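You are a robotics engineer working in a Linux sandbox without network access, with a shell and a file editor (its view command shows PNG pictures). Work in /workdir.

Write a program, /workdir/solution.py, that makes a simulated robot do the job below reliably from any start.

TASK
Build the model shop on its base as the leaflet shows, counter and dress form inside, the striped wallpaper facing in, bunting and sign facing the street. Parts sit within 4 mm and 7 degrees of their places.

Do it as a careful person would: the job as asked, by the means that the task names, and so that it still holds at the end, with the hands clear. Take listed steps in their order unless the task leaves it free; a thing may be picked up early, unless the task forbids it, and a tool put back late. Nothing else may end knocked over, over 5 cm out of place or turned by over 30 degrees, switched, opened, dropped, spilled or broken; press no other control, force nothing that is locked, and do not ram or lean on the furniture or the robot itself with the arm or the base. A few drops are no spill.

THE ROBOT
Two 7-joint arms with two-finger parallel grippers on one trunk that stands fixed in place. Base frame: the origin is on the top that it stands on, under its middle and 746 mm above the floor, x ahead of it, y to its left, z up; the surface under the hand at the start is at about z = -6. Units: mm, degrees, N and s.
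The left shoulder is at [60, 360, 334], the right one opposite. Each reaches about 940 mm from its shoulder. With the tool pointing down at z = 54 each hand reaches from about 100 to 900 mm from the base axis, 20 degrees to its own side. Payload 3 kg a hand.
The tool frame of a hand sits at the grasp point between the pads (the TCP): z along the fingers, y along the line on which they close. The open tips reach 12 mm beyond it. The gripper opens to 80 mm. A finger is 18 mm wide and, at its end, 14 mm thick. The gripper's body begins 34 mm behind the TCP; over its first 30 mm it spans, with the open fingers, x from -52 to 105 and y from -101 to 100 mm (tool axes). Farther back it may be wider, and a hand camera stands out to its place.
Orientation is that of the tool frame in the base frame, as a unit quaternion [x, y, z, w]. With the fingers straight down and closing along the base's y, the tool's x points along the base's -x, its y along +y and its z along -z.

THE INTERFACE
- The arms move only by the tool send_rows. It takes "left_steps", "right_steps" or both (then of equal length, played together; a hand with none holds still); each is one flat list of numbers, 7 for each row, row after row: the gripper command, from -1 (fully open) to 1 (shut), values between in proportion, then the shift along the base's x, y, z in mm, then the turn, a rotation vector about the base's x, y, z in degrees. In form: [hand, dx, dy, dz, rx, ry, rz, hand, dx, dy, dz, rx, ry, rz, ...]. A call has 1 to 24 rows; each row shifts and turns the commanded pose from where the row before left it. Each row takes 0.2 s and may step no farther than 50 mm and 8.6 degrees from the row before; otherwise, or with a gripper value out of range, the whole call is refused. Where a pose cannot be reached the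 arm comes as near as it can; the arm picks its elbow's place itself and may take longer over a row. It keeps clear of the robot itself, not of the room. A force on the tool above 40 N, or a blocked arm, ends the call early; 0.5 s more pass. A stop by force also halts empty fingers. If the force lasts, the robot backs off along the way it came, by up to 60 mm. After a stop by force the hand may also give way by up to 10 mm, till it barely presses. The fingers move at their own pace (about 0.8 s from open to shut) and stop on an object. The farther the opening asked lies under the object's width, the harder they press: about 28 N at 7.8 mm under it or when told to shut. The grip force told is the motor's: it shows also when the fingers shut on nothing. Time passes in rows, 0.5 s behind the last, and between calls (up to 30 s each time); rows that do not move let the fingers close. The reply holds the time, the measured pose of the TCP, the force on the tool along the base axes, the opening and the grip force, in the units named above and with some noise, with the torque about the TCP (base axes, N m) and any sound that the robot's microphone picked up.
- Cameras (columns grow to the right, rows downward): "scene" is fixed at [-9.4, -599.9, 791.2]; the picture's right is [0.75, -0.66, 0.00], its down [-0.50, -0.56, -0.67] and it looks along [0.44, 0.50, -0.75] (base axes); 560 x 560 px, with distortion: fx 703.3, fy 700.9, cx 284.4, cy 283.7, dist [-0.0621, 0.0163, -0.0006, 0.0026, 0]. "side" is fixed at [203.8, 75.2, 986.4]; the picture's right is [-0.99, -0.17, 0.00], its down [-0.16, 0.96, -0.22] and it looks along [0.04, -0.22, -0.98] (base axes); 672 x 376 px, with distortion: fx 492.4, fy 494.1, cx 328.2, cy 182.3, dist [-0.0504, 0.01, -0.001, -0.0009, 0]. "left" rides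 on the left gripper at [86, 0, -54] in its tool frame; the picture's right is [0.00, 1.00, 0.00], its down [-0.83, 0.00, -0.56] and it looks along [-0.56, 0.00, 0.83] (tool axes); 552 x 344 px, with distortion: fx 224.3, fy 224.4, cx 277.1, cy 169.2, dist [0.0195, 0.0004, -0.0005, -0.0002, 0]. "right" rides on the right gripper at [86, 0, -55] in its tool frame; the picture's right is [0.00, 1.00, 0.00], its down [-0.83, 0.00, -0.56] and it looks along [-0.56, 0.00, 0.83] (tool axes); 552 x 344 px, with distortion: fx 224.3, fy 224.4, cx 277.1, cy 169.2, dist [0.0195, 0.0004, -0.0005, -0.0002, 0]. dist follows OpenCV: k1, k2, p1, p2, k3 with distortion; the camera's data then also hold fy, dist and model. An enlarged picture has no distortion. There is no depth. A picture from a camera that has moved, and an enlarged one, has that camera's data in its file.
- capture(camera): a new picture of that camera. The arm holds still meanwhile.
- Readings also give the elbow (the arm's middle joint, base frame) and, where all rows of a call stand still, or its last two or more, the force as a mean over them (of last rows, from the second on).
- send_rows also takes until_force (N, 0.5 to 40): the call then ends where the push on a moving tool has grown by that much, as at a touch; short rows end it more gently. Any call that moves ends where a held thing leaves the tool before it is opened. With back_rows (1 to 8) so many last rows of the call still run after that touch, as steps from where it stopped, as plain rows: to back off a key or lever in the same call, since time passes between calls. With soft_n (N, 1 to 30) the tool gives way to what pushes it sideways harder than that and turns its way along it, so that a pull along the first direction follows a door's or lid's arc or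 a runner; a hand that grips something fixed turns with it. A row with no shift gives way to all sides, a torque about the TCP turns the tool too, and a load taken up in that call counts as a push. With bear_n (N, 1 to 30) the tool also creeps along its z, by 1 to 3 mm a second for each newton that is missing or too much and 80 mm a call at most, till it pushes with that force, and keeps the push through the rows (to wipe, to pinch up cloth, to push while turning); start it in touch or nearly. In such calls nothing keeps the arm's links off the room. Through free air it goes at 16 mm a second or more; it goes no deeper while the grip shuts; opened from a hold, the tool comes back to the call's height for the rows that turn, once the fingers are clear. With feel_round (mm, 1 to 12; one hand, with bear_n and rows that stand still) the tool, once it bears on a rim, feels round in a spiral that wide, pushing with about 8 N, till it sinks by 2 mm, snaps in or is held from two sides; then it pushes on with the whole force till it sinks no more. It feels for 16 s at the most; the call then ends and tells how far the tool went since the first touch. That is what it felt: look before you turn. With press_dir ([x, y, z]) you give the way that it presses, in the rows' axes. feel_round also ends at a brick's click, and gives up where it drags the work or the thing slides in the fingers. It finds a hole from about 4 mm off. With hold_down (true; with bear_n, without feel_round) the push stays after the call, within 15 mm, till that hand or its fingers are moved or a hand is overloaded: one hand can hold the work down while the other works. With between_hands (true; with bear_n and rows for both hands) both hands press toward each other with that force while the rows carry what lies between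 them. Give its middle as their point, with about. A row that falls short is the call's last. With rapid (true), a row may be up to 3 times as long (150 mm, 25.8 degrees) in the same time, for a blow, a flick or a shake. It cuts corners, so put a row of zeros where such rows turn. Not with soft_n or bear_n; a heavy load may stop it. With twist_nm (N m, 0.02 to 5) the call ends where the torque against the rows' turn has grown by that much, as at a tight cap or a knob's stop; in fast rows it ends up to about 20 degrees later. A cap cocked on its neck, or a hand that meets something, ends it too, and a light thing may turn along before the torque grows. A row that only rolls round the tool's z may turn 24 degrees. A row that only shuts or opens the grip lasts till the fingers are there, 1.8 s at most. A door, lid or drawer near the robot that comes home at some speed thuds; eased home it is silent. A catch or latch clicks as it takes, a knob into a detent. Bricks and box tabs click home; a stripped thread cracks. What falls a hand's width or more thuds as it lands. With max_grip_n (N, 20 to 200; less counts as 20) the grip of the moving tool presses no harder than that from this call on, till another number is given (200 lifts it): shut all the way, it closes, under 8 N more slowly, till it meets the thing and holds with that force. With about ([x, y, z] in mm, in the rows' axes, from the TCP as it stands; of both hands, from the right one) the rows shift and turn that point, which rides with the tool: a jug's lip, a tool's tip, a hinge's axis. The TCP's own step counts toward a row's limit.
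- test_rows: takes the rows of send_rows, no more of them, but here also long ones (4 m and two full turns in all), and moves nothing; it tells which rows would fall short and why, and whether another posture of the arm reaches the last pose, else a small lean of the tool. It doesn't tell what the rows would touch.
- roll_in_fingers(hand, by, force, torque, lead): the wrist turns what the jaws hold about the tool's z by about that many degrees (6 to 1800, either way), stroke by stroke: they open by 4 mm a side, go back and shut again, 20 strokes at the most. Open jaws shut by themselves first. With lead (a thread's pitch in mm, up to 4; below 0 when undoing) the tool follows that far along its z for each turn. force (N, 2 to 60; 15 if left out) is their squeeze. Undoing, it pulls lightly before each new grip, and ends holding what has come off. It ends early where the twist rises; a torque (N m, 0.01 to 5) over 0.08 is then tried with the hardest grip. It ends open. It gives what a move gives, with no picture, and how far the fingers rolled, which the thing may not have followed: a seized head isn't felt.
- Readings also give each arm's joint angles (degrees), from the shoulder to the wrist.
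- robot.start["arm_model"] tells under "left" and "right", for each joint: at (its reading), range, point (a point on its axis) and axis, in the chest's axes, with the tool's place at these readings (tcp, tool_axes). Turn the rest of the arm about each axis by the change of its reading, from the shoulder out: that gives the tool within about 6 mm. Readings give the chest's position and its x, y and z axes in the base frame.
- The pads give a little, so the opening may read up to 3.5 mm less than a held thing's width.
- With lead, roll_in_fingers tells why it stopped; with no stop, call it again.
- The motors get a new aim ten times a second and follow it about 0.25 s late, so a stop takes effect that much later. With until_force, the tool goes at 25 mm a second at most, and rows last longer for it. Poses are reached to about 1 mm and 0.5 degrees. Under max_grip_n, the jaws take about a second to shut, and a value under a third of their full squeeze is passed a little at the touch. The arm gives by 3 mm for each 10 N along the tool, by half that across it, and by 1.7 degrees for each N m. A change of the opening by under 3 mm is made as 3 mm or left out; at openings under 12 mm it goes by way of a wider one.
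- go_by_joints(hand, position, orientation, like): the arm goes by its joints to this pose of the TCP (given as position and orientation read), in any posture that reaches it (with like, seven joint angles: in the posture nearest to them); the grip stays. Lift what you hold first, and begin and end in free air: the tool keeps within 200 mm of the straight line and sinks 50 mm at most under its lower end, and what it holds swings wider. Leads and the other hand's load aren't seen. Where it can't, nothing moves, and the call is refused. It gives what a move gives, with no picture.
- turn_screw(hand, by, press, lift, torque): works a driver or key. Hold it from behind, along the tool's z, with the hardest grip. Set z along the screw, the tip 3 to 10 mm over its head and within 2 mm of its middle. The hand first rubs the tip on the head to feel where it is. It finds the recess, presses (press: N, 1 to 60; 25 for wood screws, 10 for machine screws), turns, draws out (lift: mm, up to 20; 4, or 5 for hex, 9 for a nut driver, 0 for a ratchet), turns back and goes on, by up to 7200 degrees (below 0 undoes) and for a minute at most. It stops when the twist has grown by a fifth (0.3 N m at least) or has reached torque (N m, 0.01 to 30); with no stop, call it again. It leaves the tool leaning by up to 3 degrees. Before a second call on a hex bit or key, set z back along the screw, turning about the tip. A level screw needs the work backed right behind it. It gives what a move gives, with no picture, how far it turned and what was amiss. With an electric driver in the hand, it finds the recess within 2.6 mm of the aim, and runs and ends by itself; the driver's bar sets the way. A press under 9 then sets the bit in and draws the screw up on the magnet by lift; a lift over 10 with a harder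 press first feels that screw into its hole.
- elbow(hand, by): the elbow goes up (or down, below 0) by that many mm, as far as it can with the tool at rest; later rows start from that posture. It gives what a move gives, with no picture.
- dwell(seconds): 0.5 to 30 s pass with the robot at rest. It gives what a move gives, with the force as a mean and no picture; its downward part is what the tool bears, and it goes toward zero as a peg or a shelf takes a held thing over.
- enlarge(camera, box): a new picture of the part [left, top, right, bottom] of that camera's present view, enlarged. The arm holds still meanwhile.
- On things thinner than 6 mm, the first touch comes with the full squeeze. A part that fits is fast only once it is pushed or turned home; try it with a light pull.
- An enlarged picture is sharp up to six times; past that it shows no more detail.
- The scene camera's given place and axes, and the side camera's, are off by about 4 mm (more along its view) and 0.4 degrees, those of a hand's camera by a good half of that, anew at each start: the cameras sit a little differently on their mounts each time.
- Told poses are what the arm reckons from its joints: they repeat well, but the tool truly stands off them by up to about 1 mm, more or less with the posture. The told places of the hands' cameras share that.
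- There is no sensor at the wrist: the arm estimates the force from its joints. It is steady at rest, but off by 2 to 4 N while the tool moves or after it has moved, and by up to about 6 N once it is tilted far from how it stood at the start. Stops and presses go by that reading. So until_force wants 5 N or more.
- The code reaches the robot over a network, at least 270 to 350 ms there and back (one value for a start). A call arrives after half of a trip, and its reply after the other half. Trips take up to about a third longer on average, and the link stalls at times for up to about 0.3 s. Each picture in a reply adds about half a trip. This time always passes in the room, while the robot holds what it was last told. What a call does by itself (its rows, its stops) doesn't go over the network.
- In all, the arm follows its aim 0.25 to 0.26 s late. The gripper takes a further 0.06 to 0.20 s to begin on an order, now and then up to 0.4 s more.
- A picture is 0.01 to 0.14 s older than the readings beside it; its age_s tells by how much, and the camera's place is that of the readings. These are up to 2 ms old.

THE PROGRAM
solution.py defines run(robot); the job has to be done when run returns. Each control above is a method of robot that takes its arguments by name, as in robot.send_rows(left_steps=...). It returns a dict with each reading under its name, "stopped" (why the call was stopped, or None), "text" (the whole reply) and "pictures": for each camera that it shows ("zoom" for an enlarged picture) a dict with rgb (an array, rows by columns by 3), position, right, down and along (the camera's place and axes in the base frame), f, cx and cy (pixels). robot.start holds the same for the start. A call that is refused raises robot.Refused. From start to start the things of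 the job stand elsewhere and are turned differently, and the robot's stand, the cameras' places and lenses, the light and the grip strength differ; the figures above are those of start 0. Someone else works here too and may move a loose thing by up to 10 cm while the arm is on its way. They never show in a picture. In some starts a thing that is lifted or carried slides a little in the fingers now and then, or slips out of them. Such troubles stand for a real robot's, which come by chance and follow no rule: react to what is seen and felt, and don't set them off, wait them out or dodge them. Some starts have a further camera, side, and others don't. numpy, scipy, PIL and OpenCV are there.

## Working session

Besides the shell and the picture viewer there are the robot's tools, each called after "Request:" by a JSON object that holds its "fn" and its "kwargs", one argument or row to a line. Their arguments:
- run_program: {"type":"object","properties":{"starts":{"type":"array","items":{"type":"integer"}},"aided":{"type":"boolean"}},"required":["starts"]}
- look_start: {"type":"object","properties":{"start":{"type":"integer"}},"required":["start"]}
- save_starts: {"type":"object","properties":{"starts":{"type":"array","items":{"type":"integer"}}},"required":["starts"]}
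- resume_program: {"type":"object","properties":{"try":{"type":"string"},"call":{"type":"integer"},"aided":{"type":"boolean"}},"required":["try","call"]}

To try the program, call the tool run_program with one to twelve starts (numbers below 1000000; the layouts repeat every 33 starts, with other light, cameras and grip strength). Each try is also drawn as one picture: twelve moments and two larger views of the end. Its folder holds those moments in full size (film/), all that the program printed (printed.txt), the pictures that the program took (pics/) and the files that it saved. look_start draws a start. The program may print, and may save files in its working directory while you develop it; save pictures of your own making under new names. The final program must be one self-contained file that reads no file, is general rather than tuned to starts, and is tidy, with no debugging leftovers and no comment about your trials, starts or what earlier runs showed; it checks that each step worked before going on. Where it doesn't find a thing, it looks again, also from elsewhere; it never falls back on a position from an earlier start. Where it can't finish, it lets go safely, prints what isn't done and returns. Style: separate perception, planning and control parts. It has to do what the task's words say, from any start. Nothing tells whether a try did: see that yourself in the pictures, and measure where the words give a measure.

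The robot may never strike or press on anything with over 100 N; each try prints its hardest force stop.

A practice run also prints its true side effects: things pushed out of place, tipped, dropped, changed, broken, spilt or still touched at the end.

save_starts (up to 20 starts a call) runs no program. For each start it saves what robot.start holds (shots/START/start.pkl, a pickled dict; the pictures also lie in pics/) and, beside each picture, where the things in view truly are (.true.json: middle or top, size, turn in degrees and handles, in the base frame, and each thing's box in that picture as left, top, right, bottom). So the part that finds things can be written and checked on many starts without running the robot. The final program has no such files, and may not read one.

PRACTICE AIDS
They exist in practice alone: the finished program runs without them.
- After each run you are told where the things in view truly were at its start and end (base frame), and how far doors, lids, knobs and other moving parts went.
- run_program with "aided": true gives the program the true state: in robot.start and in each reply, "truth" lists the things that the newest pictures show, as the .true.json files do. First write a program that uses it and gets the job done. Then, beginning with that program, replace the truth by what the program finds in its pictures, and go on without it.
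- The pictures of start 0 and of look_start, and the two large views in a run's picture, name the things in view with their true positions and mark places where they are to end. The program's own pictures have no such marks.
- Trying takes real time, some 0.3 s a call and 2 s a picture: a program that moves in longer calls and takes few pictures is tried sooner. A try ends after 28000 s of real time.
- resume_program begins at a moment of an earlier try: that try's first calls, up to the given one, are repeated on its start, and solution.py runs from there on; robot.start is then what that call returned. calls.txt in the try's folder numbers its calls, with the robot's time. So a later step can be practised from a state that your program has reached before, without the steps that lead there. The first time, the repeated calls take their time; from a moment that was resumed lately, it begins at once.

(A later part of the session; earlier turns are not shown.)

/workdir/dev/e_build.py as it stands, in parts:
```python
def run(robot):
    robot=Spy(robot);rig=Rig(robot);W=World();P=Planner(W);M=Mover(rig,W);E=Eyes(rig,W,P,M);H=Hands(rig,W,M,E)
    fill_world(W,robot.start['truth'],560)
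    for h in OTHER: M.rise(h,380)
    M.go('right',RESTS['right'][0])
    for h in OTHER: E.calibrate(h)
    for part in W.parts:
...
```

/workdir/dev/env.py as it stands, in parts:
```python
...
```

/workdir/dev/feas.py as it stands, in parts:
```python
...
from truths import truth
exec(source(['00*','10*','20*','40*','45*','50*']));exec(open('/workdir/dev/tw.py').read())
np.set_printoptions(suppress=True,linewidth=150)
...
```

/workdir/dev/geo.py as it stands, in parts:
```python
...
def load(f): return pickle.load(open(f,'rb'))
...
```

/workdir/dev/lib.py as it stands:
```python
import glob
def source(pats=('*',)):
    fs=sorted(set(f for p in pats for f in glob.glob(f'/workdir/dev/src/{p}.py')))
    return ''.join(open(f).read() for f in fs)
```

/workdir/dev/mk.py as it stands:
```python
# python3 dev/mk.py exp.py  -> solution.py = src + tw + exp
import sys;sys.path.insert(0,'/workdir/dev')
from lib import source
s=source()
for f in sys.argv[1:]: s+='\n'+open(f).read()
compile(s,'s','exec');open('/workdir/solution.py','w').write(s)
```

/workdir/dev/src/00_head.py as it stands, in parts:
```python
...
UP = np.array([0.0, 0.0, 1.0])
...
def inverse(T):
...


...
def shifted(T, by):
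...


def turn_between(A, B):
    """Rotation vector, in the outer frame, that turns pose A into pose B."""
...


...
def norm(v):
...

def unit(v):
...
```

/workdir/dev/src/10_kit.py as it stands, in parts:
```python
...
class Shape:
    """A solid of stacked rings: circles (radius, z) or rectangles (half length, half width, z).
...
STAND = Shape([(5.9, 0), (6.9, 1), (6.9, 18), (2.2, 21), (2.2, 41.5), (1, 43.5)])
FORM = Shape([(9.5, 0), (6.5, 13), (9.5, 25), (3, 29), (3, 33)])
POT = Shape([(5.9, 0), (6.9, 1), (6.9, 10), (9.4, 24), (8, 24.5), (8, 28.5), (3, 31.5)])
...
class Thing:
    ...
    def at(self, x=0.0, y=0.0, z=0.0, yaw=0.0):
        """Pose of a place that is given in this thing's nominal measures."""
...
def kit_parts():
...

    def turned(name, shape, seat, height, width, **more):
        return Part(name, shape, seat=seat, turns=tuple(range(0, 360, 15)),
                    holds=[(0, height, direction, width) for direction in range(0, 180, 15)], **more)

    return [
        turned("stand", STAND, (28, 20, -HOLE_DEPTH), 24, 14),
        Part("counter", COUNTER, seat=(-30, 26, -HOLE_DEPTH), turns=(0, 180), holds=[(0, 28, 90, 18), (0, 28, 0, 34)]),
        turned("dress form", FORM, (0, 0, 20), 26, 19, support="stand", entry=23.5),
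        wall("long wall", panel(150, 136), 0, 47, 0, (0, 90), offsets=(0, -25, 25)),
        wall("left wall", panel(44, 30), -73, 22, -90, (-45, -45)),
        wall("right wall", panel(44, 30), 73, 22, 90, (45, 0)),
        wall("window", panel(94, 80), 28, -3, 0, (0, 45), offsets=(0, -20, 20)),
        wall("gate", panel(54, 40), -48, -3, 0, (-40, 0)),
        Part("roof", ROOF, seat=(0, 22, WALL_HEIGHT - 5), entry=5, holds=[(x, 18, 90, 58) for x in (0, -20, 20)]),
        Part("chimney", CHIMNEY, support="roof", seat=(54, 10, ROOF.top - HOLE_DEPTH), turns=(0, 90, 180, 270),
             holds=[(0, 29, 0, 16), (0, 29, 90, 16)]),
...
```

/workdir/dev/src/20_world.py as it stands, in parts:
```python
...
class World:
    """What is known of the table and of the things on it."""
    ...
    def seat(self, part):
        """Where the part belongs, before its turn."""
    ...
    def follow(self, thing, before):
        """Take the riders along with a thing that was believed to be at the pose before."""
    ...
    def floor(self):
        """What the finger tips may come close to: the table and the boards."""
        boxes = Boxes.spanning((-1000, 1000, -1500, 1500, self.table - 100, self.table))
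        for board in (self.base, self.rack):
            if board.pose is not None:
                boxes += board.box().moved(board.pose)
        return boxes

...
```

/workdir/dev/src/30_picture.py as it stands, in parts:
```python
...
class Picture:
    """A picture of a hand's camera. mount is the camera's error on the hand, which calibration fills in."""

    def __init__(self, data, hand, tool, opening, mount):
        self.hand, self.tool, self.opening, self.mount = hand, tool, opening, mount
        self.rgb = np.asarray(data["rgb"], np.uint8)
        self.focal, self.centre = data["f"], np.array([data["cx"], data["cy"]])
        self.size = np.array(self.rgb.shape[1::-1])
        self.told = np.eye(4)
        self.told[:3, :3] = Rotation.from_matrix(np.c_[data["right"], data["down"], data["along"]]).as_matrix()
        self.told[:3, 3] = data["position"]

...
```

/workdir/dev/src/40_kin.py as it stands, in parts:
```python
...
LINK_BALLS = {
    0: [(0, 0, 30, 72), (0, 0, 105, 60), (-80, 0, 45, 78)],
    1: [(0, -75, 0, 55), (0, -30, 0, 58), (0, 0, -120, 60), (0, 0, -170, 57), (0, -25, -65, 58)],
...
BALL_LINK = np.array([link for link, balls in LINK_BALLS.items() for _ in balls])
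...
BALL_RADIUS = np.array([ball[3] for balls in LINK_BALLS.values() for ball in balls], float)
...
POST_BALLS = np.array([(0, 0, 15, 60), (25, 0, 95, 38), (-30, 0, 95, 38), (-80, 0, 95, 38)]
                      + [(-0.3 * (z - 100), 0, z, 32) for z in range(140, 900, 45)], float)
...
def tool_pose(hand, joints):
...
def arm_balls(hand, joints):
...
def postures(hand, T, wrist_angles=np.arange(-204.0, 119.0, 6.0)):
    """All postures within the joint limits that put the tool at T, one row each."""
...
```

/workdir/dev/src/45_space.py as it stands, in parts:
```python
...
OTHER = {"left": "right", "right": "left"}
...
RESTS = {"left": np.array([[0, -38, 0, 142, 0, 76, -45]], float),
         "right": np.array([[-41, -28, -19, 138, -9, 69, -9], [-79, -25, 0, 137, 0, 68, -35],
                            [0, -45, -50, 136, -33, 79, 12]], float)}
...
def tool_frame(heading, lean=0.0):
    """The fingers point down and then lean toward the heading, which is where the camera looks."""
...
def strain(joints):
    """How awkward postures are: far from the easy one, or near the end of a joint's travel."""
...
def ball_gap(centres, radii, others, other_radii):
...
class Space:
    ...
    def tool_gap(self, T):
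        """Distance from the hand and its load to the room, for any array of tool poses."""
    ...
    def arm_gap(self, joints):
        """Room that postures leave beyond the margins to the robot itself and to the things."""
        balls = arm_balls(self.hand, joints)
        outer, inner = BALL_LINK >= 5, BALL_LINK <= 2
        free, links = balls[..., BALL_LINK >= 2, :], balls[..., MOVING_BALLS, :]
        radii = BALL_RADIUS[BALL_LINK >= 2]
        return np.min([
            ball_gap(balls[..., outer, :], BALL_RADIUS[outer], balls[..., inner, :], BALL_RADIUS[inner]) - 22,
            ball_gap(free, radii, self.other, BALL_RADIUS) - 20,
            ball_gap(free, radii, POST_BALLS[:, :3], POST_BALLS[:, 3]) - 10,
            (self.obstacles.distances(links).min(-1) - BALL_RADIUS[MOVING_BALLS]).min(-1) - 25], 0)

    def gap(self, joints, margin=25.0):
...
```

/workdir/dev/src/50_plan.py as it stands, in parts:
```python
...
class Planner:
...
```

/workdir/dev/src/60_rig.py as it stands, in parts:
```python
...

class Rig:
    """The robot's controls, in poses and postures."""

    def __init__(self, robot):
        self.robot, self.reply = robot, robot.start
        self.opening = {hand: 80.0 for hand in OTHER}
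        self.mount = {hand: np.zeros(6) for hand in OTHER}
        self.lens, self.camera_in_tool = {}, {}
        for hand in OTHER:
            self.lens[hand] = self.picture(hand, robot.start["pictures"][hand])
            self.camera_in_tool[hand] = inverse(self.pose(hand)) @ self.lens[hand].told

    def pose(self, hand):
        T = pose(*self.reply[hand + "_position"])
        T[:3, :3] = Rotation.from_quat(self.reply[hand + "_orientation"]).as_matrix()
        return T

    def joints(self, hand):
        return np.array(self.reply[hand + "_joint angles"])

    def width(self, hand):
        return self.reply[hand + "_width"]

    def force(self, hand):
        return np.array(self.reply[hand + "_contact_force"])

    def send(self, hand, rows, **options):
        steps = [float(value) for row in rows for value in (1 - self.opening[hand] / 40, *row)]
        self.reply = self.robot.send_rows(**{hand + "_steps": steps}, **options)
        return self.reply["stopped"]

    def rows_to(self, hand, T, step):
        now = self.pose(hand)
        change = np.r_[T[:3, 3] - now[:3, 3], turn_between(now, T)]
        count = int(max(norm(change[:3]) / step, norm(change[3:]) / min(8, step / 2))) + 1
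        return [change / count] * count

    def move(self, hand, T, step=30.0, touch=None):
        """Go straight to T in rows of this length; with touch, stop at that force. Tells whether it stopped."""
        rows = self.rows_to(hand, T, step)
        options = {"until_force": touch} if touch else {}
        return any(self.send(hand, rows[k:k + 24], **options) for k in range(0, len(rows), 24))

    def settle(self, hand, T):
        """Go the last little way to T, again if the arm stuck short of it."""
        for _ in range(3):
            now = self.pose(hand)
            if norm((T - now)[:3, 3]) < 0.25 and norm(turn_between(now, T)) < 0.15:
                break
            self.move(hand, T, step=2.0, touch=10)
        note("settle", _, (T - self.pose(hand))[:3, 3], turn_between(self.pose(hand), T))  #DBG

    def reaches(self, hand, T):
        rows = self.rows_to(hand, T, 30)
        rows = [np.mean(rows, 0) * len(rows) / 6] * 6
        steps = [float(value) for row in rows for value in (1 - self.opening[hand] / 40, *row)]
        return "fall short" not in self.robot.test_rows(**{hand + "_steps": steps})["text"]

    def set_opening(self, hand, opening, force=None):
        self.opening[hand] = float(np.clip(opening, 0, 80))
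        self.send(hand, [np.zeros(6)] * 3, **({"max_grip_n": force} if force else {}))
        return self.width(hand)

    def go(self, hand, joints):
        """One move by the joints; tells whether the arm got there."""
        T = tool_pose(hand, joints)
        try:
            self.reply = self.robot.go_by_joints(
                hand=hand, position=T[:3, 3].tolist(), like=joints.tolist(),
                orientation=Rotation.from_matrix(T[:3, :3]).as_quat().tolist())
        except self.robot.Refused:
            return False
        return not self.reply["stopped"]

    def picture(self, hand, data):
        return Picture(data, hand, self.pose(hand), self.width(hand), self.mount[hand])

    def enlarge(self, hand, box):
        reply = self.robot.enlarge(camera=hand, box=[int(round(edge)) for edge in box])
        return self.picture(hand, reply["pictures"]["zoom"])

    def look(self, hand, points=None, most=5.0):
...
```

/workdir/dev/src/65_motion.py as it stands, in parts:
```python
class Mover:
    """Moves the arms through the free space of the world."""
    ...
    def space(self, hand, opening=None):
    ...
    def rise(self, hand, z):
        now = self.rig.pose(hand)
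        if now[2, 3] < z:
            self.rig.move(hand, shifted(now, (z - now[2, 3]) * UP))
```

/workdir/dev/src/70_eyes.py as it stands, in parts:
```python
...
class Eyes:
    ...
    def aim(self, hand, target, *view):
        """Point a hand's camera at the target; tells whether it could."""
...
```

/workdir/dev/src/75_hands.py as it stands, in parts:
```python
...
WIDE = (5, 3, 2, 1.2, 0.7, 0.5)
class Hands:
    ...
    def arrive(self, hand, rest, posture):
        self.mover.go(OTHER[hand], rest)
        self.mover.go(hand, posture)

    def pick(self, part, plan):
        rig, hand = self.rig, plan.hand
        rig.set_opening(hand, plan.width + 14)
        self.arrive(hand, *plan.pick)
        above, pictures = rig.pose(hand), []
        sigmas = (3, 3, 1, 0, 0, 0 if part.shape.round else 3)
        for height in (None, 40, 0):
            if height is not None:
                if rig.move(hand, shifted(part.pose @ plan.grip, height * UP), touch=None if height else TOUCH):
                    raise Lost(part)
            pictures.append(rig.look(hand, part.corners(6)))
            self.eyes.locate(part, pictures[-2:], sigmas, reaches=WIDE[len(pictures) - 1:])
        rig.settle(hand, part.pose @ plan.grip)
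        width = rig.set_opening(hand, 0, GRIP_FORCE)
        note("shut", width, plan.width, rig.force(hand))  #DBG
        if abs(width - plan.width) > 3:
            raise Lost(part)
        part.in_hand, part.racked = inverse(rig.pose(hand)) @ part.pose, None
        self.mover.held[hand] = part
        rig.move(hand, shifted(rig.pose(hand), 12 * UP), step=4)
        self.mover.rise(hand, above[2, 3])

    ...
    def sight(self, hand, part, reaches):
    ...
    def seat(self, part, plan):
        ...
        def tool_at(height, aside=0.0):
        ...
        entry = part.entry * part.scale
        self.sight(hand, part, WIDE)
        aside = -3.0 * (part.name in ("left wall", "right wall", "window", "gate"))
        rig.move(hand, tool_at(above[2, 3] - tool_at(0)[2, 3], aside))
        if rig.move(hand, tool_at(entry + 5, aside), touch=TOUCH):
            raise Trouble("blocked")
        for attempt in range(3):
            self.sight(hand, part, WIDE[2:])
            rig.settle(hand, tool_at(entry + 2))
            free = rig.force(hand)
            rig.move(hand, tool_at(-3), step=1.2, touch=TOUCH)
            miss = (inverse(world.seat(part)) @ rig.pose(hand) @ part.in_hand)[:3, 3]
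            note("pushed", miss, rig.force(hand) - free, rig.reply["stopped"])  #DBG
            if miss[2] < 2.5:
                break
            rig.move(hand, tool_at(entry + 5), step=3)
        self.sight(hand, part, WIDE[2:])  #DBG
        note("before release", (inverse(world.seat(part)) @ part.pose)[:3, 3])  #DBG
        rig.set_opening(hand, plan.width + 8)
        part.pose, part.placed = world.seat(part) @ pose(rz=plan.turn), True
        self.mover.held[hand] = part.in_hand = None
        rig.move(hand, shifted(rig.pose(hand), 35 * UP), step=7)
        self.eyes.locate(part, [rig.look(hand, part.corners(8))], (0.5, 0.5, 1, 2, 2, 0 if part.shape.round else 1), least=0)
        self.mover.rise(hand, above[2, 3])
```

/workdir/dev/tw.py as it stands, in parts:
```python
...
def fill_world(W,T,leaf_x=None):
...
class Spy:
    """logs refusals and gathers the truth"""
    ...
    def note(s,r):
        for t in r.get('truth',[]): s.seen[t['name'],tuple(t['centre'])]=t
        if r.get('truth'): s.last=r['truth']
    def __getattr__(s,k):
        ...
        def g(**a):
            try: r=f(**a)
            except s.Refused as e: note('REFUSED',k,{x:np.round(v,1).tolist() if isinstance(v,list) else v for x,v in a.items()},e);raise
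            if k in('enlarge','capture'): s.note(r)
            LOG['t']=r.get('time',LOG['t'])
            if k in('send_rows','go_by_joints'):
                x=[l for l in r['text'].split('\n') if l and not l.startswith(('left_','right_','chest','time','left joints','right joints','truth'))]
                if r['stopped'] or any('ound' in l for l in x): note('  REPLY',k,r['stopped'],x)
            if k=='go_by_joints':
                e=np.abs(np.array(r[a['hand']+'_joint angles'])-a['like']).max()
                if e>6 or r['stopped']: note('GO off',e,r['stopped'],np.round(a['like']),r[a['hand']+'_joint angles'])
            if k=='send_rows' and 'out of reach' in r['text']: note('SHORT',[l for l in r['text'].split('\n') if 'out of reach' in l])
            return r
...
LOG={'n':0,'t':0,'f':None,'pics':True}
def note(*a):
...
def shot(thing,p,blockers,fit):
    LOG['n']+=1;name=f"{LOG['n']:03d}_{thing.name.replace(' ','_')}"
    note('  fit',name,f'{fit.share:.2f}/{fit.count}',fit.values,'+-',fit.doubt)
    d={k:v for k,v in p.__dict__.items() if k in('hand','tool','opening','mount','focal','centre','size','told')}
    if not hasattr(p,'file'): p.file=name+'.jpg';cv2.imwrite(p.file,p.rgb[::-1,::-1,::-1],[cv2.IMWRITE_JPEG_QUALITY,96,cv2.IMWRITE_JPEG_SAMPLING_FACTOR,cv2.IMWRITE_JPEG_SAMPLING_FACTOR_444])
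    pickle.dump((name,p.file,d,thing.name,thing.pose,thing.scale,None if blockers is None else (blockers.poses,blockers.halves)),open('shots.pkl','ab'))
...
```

```bash
cd /workdir && cat start0/pics/000_left.json | tr -d ' \n'; python3 - <<'EOF'
f='/workdir/dev/src/60_rig.py';s=open(f).read()
a=s.index('class Rig:');b=s.index('    def enlarge(self')
s=s[:a]+'''class Rig:
    """The robot's controls, in poses and postures. aim is the pose that each hand was last told."""

    def __init__(self, robot):
        self.robot, self.reply = robot, robot.start
        self.aim = {hand: self.pose(hand) for hand in OTHER}
        self.opening = {hand: 80.0 for hand in OTHER}
        self.mount = {hand: np.zeros(6) for hand in OTHER}
        self.lens = {hand: Picture(robot.start["pictures"][hand], hand, 80.0, self.mount[hand]) for hand in OTHER}
        self.camera_in_tool = {hand: inverse(self.aim[hand]) @ self.lens[hand].told for hand in OTHER}

    def pose(self, hand):
        T = pose(*self.reply[hand + "_position"])
        T[:3, :3] = Rotation.from_quat(self.reply[hand + "_orientation"]).as_matrix()
        return T

    def joints(self, hand):
        return np.array(self.reply[hand + "_joint angles"])

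    def width(self, hand):
        return self.reply[hand + "_width"]

    def force(self, hand):
        return np.array(self.reply[hand + "_contact_force"])

    def steps(self, hand, rows):
        return {hand + "_steps": [float(value) for row in rows for value in (1 - self.opening[hand] / 40, *row)]}

    def change_to(self, hand, T):
        return np.r_[(T - self.aim[hand])[:3, 3], turn_between(self.aim[hand], T)]

    def move(self, hand, T, step=30.0, touch=None):
        """Go straight to T in rows of this length; with touch, stop at that force. Tells whether it was stopped."""
        start, change = self.aim[hand], self.change_to(hand, T)
        count = int(max(norm(change[:3]) / step, norm(change[3:]) / min(8, step / 2))) + 1
        for done in range(0, count, 24):
            rows = self.steps(hand, [change / count] * min(24, count - done))
            self.reply = self.robot.send_rows(**rows, **({"until_force": touch} if touch else {}))
            if self.reply["stopped"]:
                now = self.pose(hand)
                gone = change * (np.r_[(now - start)[:3, 3], turn_between(start, now)] @ change) / (change @ change + 1e-9)
                on_line = pose(*(start[:3, 3] + gone[:3]), *gone[3:]) @ shifted(start, -start[:3, 3])
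                self.aim[hand] = on_line if "row's line" in self.reply["stopped"] else now
                return True
        self.aim[hand] = T if norm((T - self.pose(hand))[:3, 3]) < 6 else self.pose(hand)
        return False

    def reaches(self, hand, T):
        return "fall short" not in self.robot.test_rows(**self.steps(hand, [self.change_to(hand, T) / 6] * 6))["text"]

    def set_opening(self, hand, opening, force=None):
        self.opening[hand] = float(np.clip(opening, 0, 80))
        self.reply = self.robot.send_rows(**self.steps(hand, np.zeros((3, 6))), **({"max_grip_n": force} if force else {}))
        return self.width(hand)

    def go(self, hand, joints):
        """One move by the joints; tells whether the arm got there."""
        T = tool_pose(hand, joints)
        try:
            self.reply = self.robot.go_by_joints(
                hand=hand, position=T[:3, 3].tolist(), like=joints.tolist(),
                orientation=Rotation.from_matrix(T[:3, :3]).as_quat().tolist())
        except self.robot.Refused:
            return False
        self.aim[hand] = self.pose(hand) if self.reply["stopped"] else T
        return not self.reply["stopped"]

'''+s[b:]
s=s.replace('''        return self.picture(hand, reply["pictures"]["zoom"])
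''','''        picture = Picture(reply["pictures"]["zoom"], hand, self.width(hand), self.mount[hand])
        picture.tool = picture.told @ inverse(self.camera_in_tool[hand])
        return picture
''')
open(f,'w').write(s)
f='/workdir/dev/src/30_picture.py';s=open(f).read()
s=s.replace('''data, hand, tool, opening, mount):
        self.hand, self.tool, self.opening, self.mount = hand, tool, opening, mount''','''data, hand, opening, mount):
        self.hand, self.opening, self.mount, self.tool = hand, opening, mount, None''')
open(f,'w').write(s)
f='/workdir/dev/src/65_motion.py';s=open(f).read()
s=s.replace("now = self.rig.pose(hand)","now = self.rig.aim[hand]")
open(f,'w').write(s)
f='/workdir/dev/src/75_hands.py';s=open(f).read()
s=s.replace("rig.settle(hand, part.pose @ plan.grip)","rig.move(hand, part.pose @ plan.grip, step=2)")
s=s.replace("rig.settle(hand, tool_at(entry + 2))","rig.move(hand, tool_at(entry + 3), step=2)")
s=s.replace("shifted(rig.pose(hand),","shifted(rig.aim[hand],").replace("abs(width - plan.width) > 3","not -4.5 < width - plan.width < 2")
s=s.replace('''        rig.set_opening(hand, plan.width + 8)
''','''        HOOK(self, part, hand)  #DBG
        rig.set_opening(hand, plan.width + 8)
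''')
open(f,'w').write(s)
f='/workdir/dev/tw.py';s=open(f).read()
s=s.replace("fit.values,'+-',fit.doubt)","fit.values,'true-est',truth_miss(thing,p),'+-',fit.doubt)")
s=s.replace("s.last=r['truth']","s.last=LOG['truth']=r['truth']")
s=s.replace("note('  REPLY',k,r['stopped'],x)","note('  REPLY',k,[l[:36] if 'as much as was asked' in l else l for l in x])")
s+='''
NAMES={'stand':'dress form stand','counter':'shop counter','roof':'shop roof','chimney':'chimney','dress form':'dress form','base':'shop base','rack':'wall rack','long wall':'long shop wall','left wall':'short shop wall','right wall':'short shop wall','window':'window panel','gate':'gate panel','sign':'shop sign','lamp':'street lamp','left pot':'rose pot','middle pot':'rose pot'}
def truth_miss(thing,p):
    c=thing.at(z=(thing.shape.top+thing.shape.bottom)/2)[:3,3];T=[t for t in LOG.get('truth',[]) if t['name']==NAMES[thing.name]]
    if not T: return ''
    t=min(T,key=lambda t:norm(t['centre']-c));d=(t['centre']-c)
    return f"{d.round(1)} tilt {t['tilt']}"+(f" !!! tool {(d@p.tool[:3,:3]).round(1)}" if norm(d)>3 else '')
def HOOK(*a): pass
'''
open(f,'w').write(s)
EOF
cat > tmp/hook.py <<'EOF'
def HOOK(H,part,h):
    rig=H.rig;W=H.world
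    if part.name=='counter':
        A=rig.aim[h];c=W.base.pose[:3,3];D=pose(*(c+(25,10,0)))@pose(rz=-38)@pose(*-c)
        rig.move(h,shifted(A,.7*UP));r=rig.move(h,shifted(D@A,.7*UP),step=5,touch=15);note('dragged',r,rig.force(h),rig.reply[h+'_wrist_torque'])
        B=W.base.pose;W.base.pose=shifted(rig.aim[h],-.7*UP)@inverse(A)@B;W.follow(W.base,B);H.sight(h,part,WIDE)
EOF
python3 dev/mk.py dev/tw.py dev/e_build.py tmp/hook.py
```

```text
{"position":[499.7,82.0,369.9],"right":[-0.0019,1.0,-0.0001],"down":[0.8265,0.0016,0.563],"along":[0.563,0.001,-0.8265],"f":224.3,"cx":277.1,"cy":169.2,"fy":224.4,"dist":[0.0195,0.0004,-0.0005,-0.0002,0],"model":"radial","age_s":0.036}
```

Request:
{"fn": "run_program", "kwargs": {
  "starts": [0],
  "aided": true
}}

```text
start 0: the program ran to its end; ended at 300 s after 196 calls; force stops 0; side effects: none; picture: runs/016_start0/film.png
truly, at the start (base frame, mm): shop base middle [209.0, -181.0, 2.0], turned 176.0 degrees; shop counter middle [185.0, 16.0, 11.0], turned -26.0 degrees; dress form stand middle [351.0, -349.0, 17.0], turned -163.0 degrees; dress form middle [481.0, -227.0, 12.0], turned 15.0 degrees; long shop wall middle [480.0, 95.0, 42.0], turned -78.0 degrees; short shop wall middle [329.0, 113.0, 42.0], turned -78.0 degrees; short shop wall middle [395.0, 28.0, 42.0], turned -78.0 degrees; gate panel middle [377.0, 117.0, 42.0], turned -78.0 degrees; window panel middle [432.0, 85.0, 42.0], turned -78.0 degrees; shop roof middle [458.0, -117.0, 4.0], turned 14.0 degrees; shop sign middle [283.0, 93.0, 17.0], turned -78.0 degrees; chimney middle [400.0, -410.0, 12.0], turned 180.0 degrees; rose pot middle [320.0, -71.0, 10.0], turned -118.0 degrees; rose pot middle [369.0, -298.0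, 10.0], turned -177.0 degrees; street lamp middle [301.0, 9.0, 45.0], turned -78.0 degrees; shop leaflet middle [692.0, -119.0, 122.0], turned -91.0 degrees
truly, at the end (base frame, mm): shop base middle [231.0, -171.0, 2.0], turned 141.0 degrees; shop counter middle [239.0, -213.0, 16.0], turned -40.0 degrees; dress form stand middle [195.0, -169.0, 23.0], turned 108.0 degrees; dress form middle [195.0, -169.0, 49.0], turned -20.0 degrees; long shop wall middle [200.0, -211.0, 42.0], turned 141.0 degrees; short shop wall middle [329.0, 113.0, 42.0], turned -78.0 degrees; short shop wall middle [395.0, 28.0, 42.0], turned -78.0 degrees; gate panel middle [377.0, 117.0, 42.0], turned -78.0 degrees; window panel middle [432.0, 85.0, 42.0], turned -78.0 degrees; shop roof middle [458.0, -117.0, 4.0], turned 14.0 degrees; shop sign middle [283.0, 93.0, 17.0], turned -78.0 degrees; chimney middle [400.0, -410.0, 12.0], turned 180.0 degrees; rose pot middle [320.0, -71.0, 10.0], turned -118.0 degrees; rose pot middle [369.0, -298.0, 10.0], turned -177.0 degrees; street lamp middle [301.0, 9.0, 45.0], turned -78.0 degrees; spacer strip middle [182.0, -711.0, 6.0], turned -3.0 degrees
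left wall no free way for the right arm
```

```bash
cd /workdir; cat > dev/lg.sh <<'EOF'
#!/bin/bash
# brief log: only odd fits
awk '!/ fit /{print substr($0,1,190);next} {split($4,a,"/"); if (a[1]<0.6 || /!!!/) {sub(/\+-.*/,"");print}}' /workdir/runs/$1*/log.txt | sed 's/stopped in row \([0-9]*\).*as much as.*/stop \1/' | grep -v 'REPLY send_rows ..stopped in row[^,]*$'
EOF
chmod +x dev/lg.sh; dev/lg.sh 016
```

```text
     8 REFUSED go_by_joints {'hand': 'left', 'position': [174.2, -181.0, 88.3], 'like': [63.7, 27.1, 20.2, 123.4, -61.5, 45.4, -48.0], 'orientation': [1.0, -0.0, 0.3, -0.0]} it found no way 
    10 REFUSED go_by_joints {'hand': 'left', 'position': [174.2, -181.0, 88.3], 'like': [63.7, 27.1, 20.2, 123.4, -61.5, 45.4, -48.0], 'orientation': [1.0, -0.0, 0.3, -0.0]} it found no way 
    10 REFUSED go_by_joints {'hand': 'left', 'position': [174.2, -181.0, 88.3], 'like': [63.7, 27.1, 20.2, 123.4, -61.5, 45.4, -48.0], 'orientation': [1.0, -0.0, 0.3, -0.0]} it found no way 
    12 REFUSED go_by_joints {'hand': 'left', 'position': [174.2, -181.0, 88.3], 'like': [63.7, 27.1, 20.2, 123.4, -61.5, 45.4, -48.0], 'orientation': [1.0, -0.0, 0.3, -0.0]} it found no way 
    31 calibrated left 0.987 1.07 [ 1.5  -0.84 -1.   -0.04 -0.16  0.03]
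    60 GO off 9.91 None [ 37.  -1.  25. 163. -19.  46. -12.] [27.3, -1.1, 34.5, 163.0, -18.4, 46.2, -12.5]
    65 calibrated right 0.997 1.071 [ 1.74  0.2   3.87 -0.02 -0.09  0.18]
    65 ==== stand left 1.745 lean 15.0
    89 shut 14.0 14.993 [-0.6  2.3 -0.4]
   106 pushed [ 0.06 -0.    9.45] [1.4 0.7 0.8] stop 5
   112 pushed [-0.05  0.13  8.91] [0.7 0.9 0.1] stop 7
   119 pushed [-0.09  0.16  0.11] [ 0.5  0.6 -0.2] stop 14
   119 before release [-1.92 -0.7   0.05]
   126 ==== counter left 1.44 lean 0.0
   140 shut 18.4 19.276 [-0.5 -0.3  1.4]
   159 pushed [0.16 0.08 9.23] [-0.6 -0.3  0.9] stop 7
   166 pushed [-0.37  0.02  0.51] [-1.4  0.3  2.7] stop 13
   166 before release [-0.22 -0.01  0.02]
   172 dragged False [-1.7 -0.1 -0.1] [-0.15, -0.05, -0.02]
   179 ==== dress form left 1.167 lean 0.0
   193 shut 17.2 20.347 [-0.6 -0.9 -0.4]
   212 pushed [-0.67  0.1  10.98] [1.2 0.6 2. ] stop 19
   219 pushed [-0.98 -0.15 25.94] [-1.8  1.8  1.9] stop 5
   227 pushed [-0.69  0.01 11.35] [0.8 0.2 1.6] stop 18
   229 before release [ 0.48 -0.45 29.15]
   234   fit 042_dress_form 0.22/107 [-0.63 -0.2   0.7  -1.05  0.89 -0.  ] true-est [0.7 0.7 9.4] tilt 0 !!! tool [ 0.7  0.1 -9.4] 
   235 ==== long wall left 3.167 lean 0.0
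   240 GO off 6.464 None [ 31.  -2.  -1. 140.  -0.  42. -48.] [25.0, -1.7, 5.0, 139.9, 0.0, 41.8, -47.9]
   250 shut 4.4 4.284 [-0.9 -0.2 -0.2]
   271 pushed [-0.05  0.17  7.89] [-0.3  1.6  0.5] stop 8
   277 pushed [0.   0.04 8.16] [-0.3  1.   0.9] stop 8
   284 pushed [-0.17 -0.18 -1.  ] [1.  0.6 1.8] stop 13
   284 before release [ 0.17 -0.17 -0.88]
   291 ==== left wall left 2.975 lean 0.0
   293 REFUSED go_by_joints {'hand': 'right', 'position': [248.5, -722.3, 380.6], 'like': [-41.0, -28.0, -19.0, 138.0, -9.0, 69.0, -9.0], 'orientation': [0.4, 0.9, 0.0, 0.0]} it found no way
   293 REFUSED go_by_joints {'hand': 'right', 'position': [244.8, -714.9, 402.0], 'like': [-20.2, -36.9, -34.6, 137.0, -21.4, 74.2, 1.8], 'orientation': [0.4, 0.9, -0.0, 0.0]} it found no wa
   295 REFUSED go_by_joints {'hand': 'right', 'position': [245.7, -715.9, 399.2], 'like': [-27.1, -33.9, -29.4, 137.4, -17.2, 72.4, -1.8], 'orientation': [0.4, 0.9, -0.0, 0.0]} it found no w
   295 REFUSED go_by_joints {'hand': 'right', 'position': [245.9, -716.3, 397.8], 'like': [-27.8, -33.6, -29.0, 137.4, -16.8, 72.2, -2.2], 'orientation': [0.4, 0.9, -0.0, 0.0]} it found no w
   295 TROUBLE no free way for the right arm
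```

```bash
cd /workdir && cat > dev/e_probe.py <<'EOF'
def gaps3(h,q,oq):
    b=arm_balls(h,q);o=arm_balls(OTHER[h],oq);R=BALL_RADIUS;out,inn,fr=BALL_LINK>=5,BALL_LINK<=2,BALL_LINK>=3
    return np.array([ball_gap(b[...,out,:],R[out],b[...,inn,:],R[inn]),ball_gap(b[...,fr,:],R[fr],o,R),ball_gap(b[...,fr,:],R[fr],POST_BALLS[:,:3],POST_BALLS[:,3])])
def run(robot):
    robot=Spy(robot);rig=Rig(robot);W=World();P=Planner(W);M=Mover(rig,W);fill_world(W,robot.start['truth'],560)
    for k in OTHER: M.rise(k,380)
    M.go('right',RESTS['right'][0]);M.go('left',RESTS['left'][0]);rng=np.random.default_rng(1);out=[]
    for k in OTHER: rig.set_opening(k,30)
    for h,rest,kind,n in [('left',0,1,14),('left',1,1,8),('left',2,1,6),('left',0,2,6),('right',0,0,14),('right',0,2,4)]:
        o=OTHER[h];M.go('left',RESTS['left'][0]);M.go(o,RESTS[o][rest]);oq=rig.joints(o);S=M.space(h);done=0
        while done<n:
            T=shifted(tool_frame(rng.uniform(-180,180),rng.uniform(-45,45)),rng.uniform((60,-520,40),(330,100,260)));Q=postures(h,T)
            if not len(Q) or S.tool_gap(T)<25: continue
            q=Q[(strain(Q)+rng.uniform(0,1,len(Q))).argmin()];g=gaps3(h,q,oq)
            if g.argmin()!=kind or not 3<g.min()<15 or strain(q)>5: continue
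            path=[q]
            for _ in range(30):
                g0=gaps3(h,q,oq).min()
                if g0>80: break
                d=(gaps3(h,q+np.eye(7)*.1,oq).min(0)-g0)*10;q=q+d*6/(d@d);path.append(q)
            path=np.array(path)
            if g0<80 or S.tool_gap(tool_pose(h,path)).min()<15 or strain(path).max()>9 or S.gap(path[-1])<0: continue
            try: M.go(h,path[-1])
            except Trouble: continue
            last=path[-1];bad=None
            for q in path[::-1][1:]:
                if not rig.go(h,q): bad=q;break
                if np.abs(rig.joints(h)-q).max()>12: bad=q;break
                last=rig.joints(h)
            out.append((h,oq,last,bad));pickle.dump(out,open('probe.pkl','wb'));done+=1
            note('probe',h,kind,gaps3(h,last,oq),None if bad is None else gaps3(h,bad,oq))
            rig.go(h,path[-1])
EOF
python3 dev/mk.py dev/tw.py dev/e_probe.py
```

```text
(no output)
```

Request:
{"fn": "run_program", "kwargs": {
  "starts": [0],
  "aided": true
}}

```text
start 0: the program ran to its end; ended at 1018 s after 785 calls; force stops 0; side effects: none; picture: runs/017_start0/film.png
truly, at the start (base frame, mm): shop base middle [209.0, -181.0, 2.0], turned 176.0 degrees; shop counter middle [185.0, 16.0, 11.0], turned -26.0 degrees; dress form stand middle [351.0, -349.0, 17.0], turned -163.0 degrees; dress form middle [481.0, -227.0, 12.0], turned 15.0 degrees; long shop wall middle [480.0, 95.0, 42.0], turned -78.0 degrees; short shop wall middle [329.0, 113.0, 42.0], turned -78.0 degrees; short shop wall middle [395.0, 28.0, 42.0], turned -78.0 degrees; gate panel middle [377.0, 117.0, 42.0], turned -78.0 degrees; window panel middle [432.0, 85.0, 42.0], turned -78.0 degrees; shop roof middle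 [458.0, -117.0, 4.0], turned 14.0 degrees; shop sign middle [283.0, 93.0, 17.0], turned -78.0 degrees; chimney middle [400.0, -410.0, 12.0], turned 180.0 degrees; rose pot middle [320.0, -71.0, 10.0], turned -118.0 degrees; rose pot middle [369.0, -298.0, 10.0], turned -177.0 degrees; street lamp middle [301.0, 9.0, 45.0], turned -78.0 degrees; shop leaflet middle [692.0, -119.0, 122.0], turned -91.0 degrees
truly, at the end (base frame, mm): shop base middle [209.0, -181.0, 2.0], turned 176.0 degrees; shop counter middle [185.0, 16.0, 11.0], turned -26.0 degrees; dress form stand middle [351.0, -349.0, 17.0], turned -163.0 degrees; dress form middle [481.0, -227.0, 12.0], turned 15.0 degrees; long shop wall middle [480.0, 95.0, 42.0], turned -78.0 degrees; short shop wall middle [329.0, 113.0, 42.0], turned -78.0 degrees; short shop wall middle [395.0, 28.0, 42.0], turned -78.0 degrees; gate panel middle [377.0, 117.0, 42.0], turned -78.0 degrees; window panel middle [432.0, 85.0, 42.0], turned -78.0 degrees; shop roof middle [458.0, -117.0, 4.0], turned 14.0 degrees; shop sign middle [283.0, 93.0, 17.0], turned -78.0 degrees; chimney middle [400.0, -410.0, 12.0], turned 180.0 degrees; rose pot middle [320.0, -71.0, 10.0], turned -118.0 degrees; rose pot middle [369.0, -298.0, 10.0], turned -177.0 degrees; street lamp middle [301.0, 9.0, 45.0], turned -78.0 degrees; wall rack middle [385.0, 75.0, 2.0], turned -78.0 degrees
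```

```bash
cd /workdir; cat > tmp/t3.py <<'EOF'
exec(open('/workdir/dev/env.py').read())
D=pickle.load(open('runs/017_start0/probe.pkl','rb'))
def pairs(h,q,oq):
    b=arm_balls(h,q);R=BALL_RADIUS;o=arm_balls(OTHER[h],oq);res={}
    for tag,c,r,l,lo in (('s',b[BALL_LINK<=2],R[BALL_LINK<=2],BALL_LINK[BALL_LINK<=2],5),('o',o,R,BALL_LINK,3),('p',POST_BALLS[:,:3],POST_BALLS[:,3],np.minimum(np.arange(len(POST_BALLS)),4),3)):
        g=norm(b[:,None]-c)-R[:,None]-r
        for i in np.nonzero(BALL_LINK>=lo)[0]:
            for j in range(len(c)):
                k=f'{BALL_LINK[i]}{tag}{l[j]}'
                if g[i,j]<res.get(k,(1e9,))[0]: res[k]=(g[i,j],i-np.argmax(BALL_LINK==BALL_LINK[i]),b[i,2])
    return ' '.join(f'{k}:{v[0]:.0f}(b{v[1]},z{v[2]:.0f})' for k,v in sorted(res.items(),key=lambda kv:kv[1])[:3])
for h,oq,last,bad in D: print(h[0],'ok ' if bad is None else 'REF',pairs(h,last,oq))
EOF
python3 tmp/t3.py; grep -c "GO off" runs/017_start0/log.txt;  grep REFUSED runs/017_start0/log.txt | sed 's/.*}//' | sort | uniq -c
```

```text
l REF 6o2:40(b3,z431) 8o2:41(b0,z374) 6o3:85(b2,z470)
l REF 5o2:41(b1,z229) 8o1:43(b16,z183) 6o2:47(b2,z314)
l REF 5o2:22(b1,z351) 8o1:87(b7,z169) 8o0:95(b7,z169)
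l REF 5o2:35(b1,z434) 8o2:84(b5,z287) 6o2:97(b0,z425)
l REF 5o2:26(b1,z366) 8o2:104(b2,z274) 6o2:105(b0,z349)
l REF 6o2:19(b2,z313) 8o2:107(b0,z228) 6o1:110(b2,z313)
l REF 8o2:36(b3,z294) 5o2:39(b1,z448) 8o1:95(b15,z283)
l REF 8o2:28(b8,z308) 6o2:82(b3,z425) 8o1:104(b7,z283)
l REF 5o2:28(b1,z316) 6o2:100(b1,z307) 5o1:120(b1,z316)
l ok  8o2:12(b3,z267) 5o2:39(b1,z412) 8o1:53(b3,z267)
l REF 8o2:35(b2,z342) 6o2:79(b3,z397) 5o2:92(b1,z478)
l REF 5o2:21(b1,z290) 6o2:73(b2,z357) 8o2:83(b2,z242)
l REF 5o2:23(b6,z389) 5o1:99(b1,z369) 6o2:100(b0,z350)
l REF 8o2:20(b3,z295) 8o1:76(b7,z248) 6p4:78(b2,z406)
l REF 8o0:53(b7,z140) 8o1:53(b7,z140) 8o2:92(b1,z191)
l REF 8o2:23(b1,z303) 6o2:44(b3,z366) 5o2:62(b1,z436)
l REF 8o2:14(b2,z326) 6o2:39(b3,z400) 5o2:60(b1,z399)
l REF 6o2:28(b2,z379) 8o2:40(b1,z278) 5o2:103(b0,z331)
l REF 8o2:23(b3,z328) 5o2:82(b1,z464) 5o3:82(b6,z495)
l REF 8o1:61(b15,z148) 8o0:63(b15,z148) 8o2:93(b0,z205)
l REF 6o2:14(b2,z251) 3p4:17(b2,z444) 6o1:43(b2,z251)
l REF 8o2:21(b16,z288) 8o1:72(b15,z266) 6o2:94(b3,z387)
l ok  5o2:17(b6,z345) 5o1:78(b1,z316) 3p4:79(b2,z497)
l REF 6o2:24(b3,z352) 5p4:40(b6,z410) 8o2:51(b0,z289)
l REF 8o1:32(b3,z167) 8o0:45(b3,z167) 6o2:72(b2,z315)
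l REF 5o2:26(b1,z440) 8o2:29(b3,z287) 8o1:31(b15,z276)
l ok  5o2:16(b1,z383) 5o1:54(b1,z383) 8o1:82(b8,z275)
l REF 6o2:16(b2,z357) 8o2:40(b1,z236) 8o1:42(b8,z194)
l ok  5p4:14(b1,z290) 8o1:60(b7,z163) 8o0:69(b7,z163)
l REF 4p4:27(b3,z583) 8o2:37(b3,z290) 5o2:44(b1,z439)
l ok  6p4:12(b2,z304) 8p1:17(b5,z131) 8p4:33(b0,z203)
l ok  5p4:13(b1,z308) 8p4:16(b5,z173) 8p1:27(b13,z167)
l ok  8p4:5(b15,z189) 8p1:32(b15,z189) 8p2:52(b15,z189)
l ok  5p4:6(b1,z349) 8p4:7(b15,z183) 8p1:34(b15,z183)
r ok  5s1:12(b6,z419) 5s2:58(b4,z451) 6s1:64(b0,z400)
r REF 8s0:40(b8,z122) 8s1:48(b8,z122) 6s1:52(b2,z290)
r REF 8s0:51(b16,z131) 8s1:56(b16,z131) 5s1:82(b6,z313)
r REF 8s2:17(b3,z252) 3p4:27(b2,z398) 8s1:37(b3,z252)
r REF 5s1:12(b6,z391) 5s2:71(b4,z438) 6s1:85(b0,z365)
r REF 8s0:46(b15,z98) 8s1:55(b16,z123) 6s1:72(b2,z289)
r REF 8s0:43(b3,z139) 8s1:44(b3,z139) 6s2:82(b2,z314)
r REF 5s2:18(b6,z345) 6s2:113(b0,z329) 5s1:117(b5,z384)
r REF 5s2:26(b6,z385) 8p1:90(b5,z188) 6s2:105(b0,z363)
r REF 6s1:19(b2,z338) 5s1:44(b6,z286) 8s1:86(b0,z244)
r REF 6s2:22(b2,z304) 5s2:58(b6,z377) 6s1:107(b2,z304)
r REF 6s1:45(b2,z296) 8s0:50(b3,z97) 8s1:69(b3,z97)
r ok  5s1:13(b6,z405) 5s2:65(b4,z449) 6s1:74(b0,z379)
r REF 5s2:24(b6,z407) 8s2:104(b8,z249) 6s2:106(b0,z399)
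r REF 4p4:11(b3,z506) 3p4:48(b2,z480) 5p4:56(b2,z441)
r ok  3p4:2(b2,z450) 8s2:11(b7,z303) 4p4:50(b0,z499)
r ok  8s2:25(b8,z280) 4p4:31(b3,z489) 8s1:70(b7,z262)
r REF 5p4:11(b6,z470) 8p4:47(b15,z279) 6p4:93(b0,z442)
13
     41  it found no way there; nothing moved
```

```bash
cd /workdir && python3 - <<'EOF'
def sub(f,*pairs):
    f='/workdir/dev/'+f;s=open(f).read()
    for a,b in zip(pairs[::2],pairs[1::2]):
        assert a in s,(f,a);s=s.replace(a,b)
    open(f,'w').write(s)
open('/workdir/dev/ed.py','w').write('''def sub(f,*pairs):
    import glob
    f=glob.glob('/workdir/dev/'+(f if f.endswith('.py') else 'src/'+f+'*.py'))[0];s=open(f).read()
    for a,b in zip(pairs[::2],pairs[1::2]):
        assert a in s,(f,a);s=s.replace(a,b)
    open(f,'w').write(s)
def between(f,a,b,new):
    import glob
    f=glob.glob('/workdir/dev/'+(f if f.endswith('.py') else 'src/'+f+'*.py'))[0];s=open(f).read()
    i=s.index(a);j=len(s) if b is None else s.index(b,i);open(f,'w').write(s[:i]+new+s[j:])
''')
sub('src/40_kin.py','0: [(0, 0, 30, 72), (0, 0, 105, 60), (-80, 0, 45, 78)]','0: [(0, 0, 30, 62), (0, 0, 110, 82), (-80, 0, 45, 78)]')
sub('src/45_space.py','BALL_RADIUS[inner]) - 22','BALL_RADIUS[inner]) - 28','self.other, BALL_RADIUS) - 20','self.other, BALL_RADIUS) - 32','POST_BALLS[:, 3]) - 10','POST_BALLS[:, 3]) - 14')
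sub('src/20_world.py','self.table - 100, self.table))','self.table - 100, self.table),\n                               (-100, 160, -460, -260, -20, 0), (-100, 160, 260, 460, -20, 0))','the table and the boards','the table, the arms\' plates and the boards')
sub('src/10_kit.py','(0, 0, 20), 26, 19, support="stand", entry=23.5','(0, 0, 30), 26, 18, support="stand", entry=13.5','FORM = Shape([(9.5, 0), (6.5, 13)','FORM = Shape([(10, 0), (10, 3), (6.5, 14)')
sub('src/60_rig.py','    def reaches(self','''    def feel(self, hand, width, force):
        """Bear down and feel round for the hole."""
        self.reply = self.robot.send_rows(**self.steps(hand, np.zeros((3, 6))), bear_n=force, feel_round=width,
                                          press_dir=[0, 0, -1])
        self.aim[hand] = shifted(self.aim[hand], (self.pose(hand) - self.aim[hand])[:3, 3])
        note("felt", [l for l in self.reply["text"].split("\\n") if not l.startswith(("left", "right", "chest", "time", "truth"))])  #DBG

    def reaches(self''')
sub('src/75_hands.py','''            if miss[2] < 2.5:
                break
''','''            if miss[2] > 2.5:
                rig.feel(hand, 4, 8)
                miss = (inverse(world.seat(part)) @ rig.pose(hand) @ part.in_hand)[:3, 3]
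                note("after feel", miss, rig.force(hand) - free)  #DBG
            if miss[2] < 2.5:
                break
''','''            rig.move(hand, tool_at(entry + 3), step=2)
''','''            off = np.r_[unit(np.random.normal(size=2)), 0] * 1.3 * (attempt == 0)
            rig.move(hand, shifted(tool_at(entry + 3), off), step=2)
''','rig.move(hand, tool_at(-3), step','rig.move(hand, shifted(tool_at(-3), off), step','''        self.mover.go(OTHER[hand], rest)
''','''        if np.abs(self.rig.joints(OTHER[hand]) - rest).max() > 15:
            try:
                self.mover.go(OTHER[hand], rest)
            except Trouble:
                self.mover.go(hand, RESTS[hand][0])
                self.mover.go(OTHER[hand], rest)
''')
EOF
python3 dev/mk.py dev/tw.py dev/e_build.py
```

```text
(no output)
```

Request:
{"fn": "run_program", "kwargs": {
  "starts": [0],
  "aided": true
}}

```text
start 0: the program ran to its end; ended at 424 s after 259 calls; force stops 0; side effects: none; picture: runs/018_start0/film.png
truly, at the start (base frame, mm): shop base middle [209.0, -181.0, 2.0], turned 176.0 degrees; shop counter middle [185.0, 16.0, 11.0], turned -26.0 degrees; dress form stand middle [351.0, -349.0, 17.0], turned -163.0 degrees; dress form middle [481.0, -227.0, 12.0], turned 15.0 degrees; long shop wall middle [480.0, 95.0, 42.0], turned -78.0 degrees; short shop wall middle [329.0, 113.0, 42.0], turned -78.0 degrees; short shop wall middle [395.0, 28.0, 42.0], turned -78.0 degrees; gate panel middle [377.0, 117.0, 42.0], turned -78.0 degrees; window panel middle [432.0, 85.0, 42.0], turned -78.0 degrees; shop roof middle [458.0, -117.0, 4.0], turned 14.0 degrees; shop sign middle [283.0, 93.0, 17.0], turned -78.0 degrees; chimney middle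 [400.0, -410.0, 12.0], turned 180.0 degrees; rose pot middle [320.0, -71.0, 10.0], turned -118.0 degrees; rose pot middle [369.0, -298.0, 10.0], turned -177.0 degrees; street lamp middle [301.0, 9.0, 45.0], turned -78.0 degrees; shop leaflet middle [692.0, -119.0, 122.0], turned -91.0 degrees
truly, at the end (base frame, mm): shop base middle [212.0, -179.0, 2.0], turned 177.0 degrees; shop counter middle [243.0, -209.0, 16.0], turned -3.0 degrees; dress form stand middle [181.0, -199.0, 23.0], turned 147.0 degrees; dress form middle [180.0, -199.0, 49.0], turned -22.0 degrees; long shop wall middle [209.0, -230.0, 42.0], turned 177.0 degrees; short shop wall middle [289.0, -208.0, 42.0], turned 87.0 degrees; short shop wall middle [133.0, -198.0, 42.0], turned -93.0 degrees; gate panel middle [367.0, -235.0, -4.0], turned -4.0 degrees; window panel middle [182.0, -174.0, 42.0], turned 177.0 degrees; shop roof middle [458.0, -117.0, 4.0], turned 14.0 degrees; shop sign middle [283.0, 93.0, 17.0], turned -78.0 degrees; chimney middle [400.0, -410.0, 12.0], turned 180.0 degrees; rose pot middle [320.0, -71.0, 10.0], turned -118.0 degrees; rose pot middle [369.0, -298.0, 10.0], turned -177.0 degrees; street lamp middle [301.0, 9.0, 45.0], turned -78.0 degrees; spacer strip middle [182.0, -711.0, 6.0], turned -3.0 degrees
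gate blocked
```

```bash
cd /workdir; dev/lg.sh 018 | grep -v "REPLY\|shut\|before rel"; grep felt runs/018*/log.txt | head -3
```

```text
    25 calibrated left 0.981 1.071 [ 1.29 -0.8  -1.12 -0.03 -0.15  0.02]
    41 GO off 6.812 None [  69.   -7.  -12.  152.   -5.   51. -186.] [62.3, -6.5, -4.7, 152.0, -4.8, 51.3, -186.4]
    57 calibrated right 0.997 1.071 [ 1.78  0.11  3.85 -0.03 -0.09  0.16]
    57 ==== stand left 1.745 lean 15.0
    98 pushed [-0.94  0.51  9.22] [-0.4 -0.3  0.4] stop 7
   101 felt ['the left tool went since the first touch: [-0.7, 0.5, -9.0]', 'stopped in row 3 (left hand): it sank and bears again, or is held from two sides; the commanded pose is now the m
   101 after feel [-0.2  -0.05  0.12] [-0.4  0.9  1.8]
   108 ==== counter left 1.601 lean 0.0
   142 pushed [-0.39 -1.12  0.65] [ 0.5 -0.9  1.7] stop 14
   149 ==== dress form left 1.769 lean 0.0
   183 pushed [0.55 0.11 0.25] [-0.7 -0.3  5.2] None
   190 ==== long wall left 2.753 lean 0.0
   227 pushed [0.27 1.76 8.62] [-0.6 -0.5 -0.5] stop 8
   233 felt ['the left tool went since the first touch: [1.4, 3.8, -9.4]', 'stopped in row 3 (left hand): it sank and bears again, or is held from two sides; the commanded pose is now the me
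   233 after feel [-0.42 -1.75 -0.83] [-0.1 -0.6  1. ]
   240 ==== left wall left 1.551 lean 0.0
   278 pushed [-0.65  1.95  9.83] [-0.2  0.3  1.5] stop 6
   288 felt ['the left tool went since the first touch: [3.2, 2.8, -10.0]', 'stopped in row 3 (left hand): it sank and bears again, or is held from two sides; the commanded pose is now the m
   288 after feel [-2.55 -1.64 -0.17] [-1.  -0.4  2.5]
   295 ==== right wall left 2.137 lean 15.0
   332 pushed [ 0.05 -0.87  0.43] [-0.5 -0.5  1.3] stop 13
   339 ==== window left 6.142 lean 15.0
   376 pushed [ 0.38 -0.59  0.35] [-1.8 -0.9  0. ] stop 13
   383 ==== gate left 0.881 lean 0.0
   385 REFUSED go_by_joints {'hand': 'right', 'position': [248.5, -722.3, 380.6], 'like': [-41.0, -28.0, -19.0, 138.0, -9.0, 69.0, -9.0], 'orientation': [0.4, 0.9, 0.0, 0.0]} it found no way
   387 REFUSED go_by_joints {'hand': 'right', 'position': [248.5, -722.3, 380.6], 'like': [-41.0, -28.0, -19.0, 138.0, -9.0, 69.0, -9.0], 'orientation': [0.4, 0.9, 0.0, 0.0]} it found no way
   387 REFUSED go_by_joints {'hand': 'right', 'position': [246.6, -717.0, 395.5], 'like': [-30.8, -32.2, -26.6, 137.5, -15.0, 71.6, -3.9], 'orientation': [0.4, 0.9, -0.0, 0.0]} it found no w
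   387 REFUSED go_by_joints {'hand': 'right', 'position': [246.6, -717.0, 395.5], 'like': [-30.8, -32.2, -26.6, 137.5, -15.0, 71.6, -3.9], 'orientation': [0.4, 0.9, -0.0, 0.0]} it found no w
   419 TROUBLE blocked
   101 felt ['the left tool went since the first touch: [-0.7, 0.5, -9.0]', 'stopped in row 3 (left hand): it sank and bears again, or is held from two sides; the commanded pose is now the measured one']
   233 felt ['the left tool went since the first touch: [1.4, 3.8, -9.4]', 'stopped in row 3 (left hand): it sank and bears again, or is held from two sides; the commanded pose is now the measured one']
   288 felt ['the left tool went since the first touch: [3.2, 2.8, -10.0]', 'stopped in row 3 (left hand): it sank and bears again, or is held from two sides; the commanded pose is now the measured one']
```

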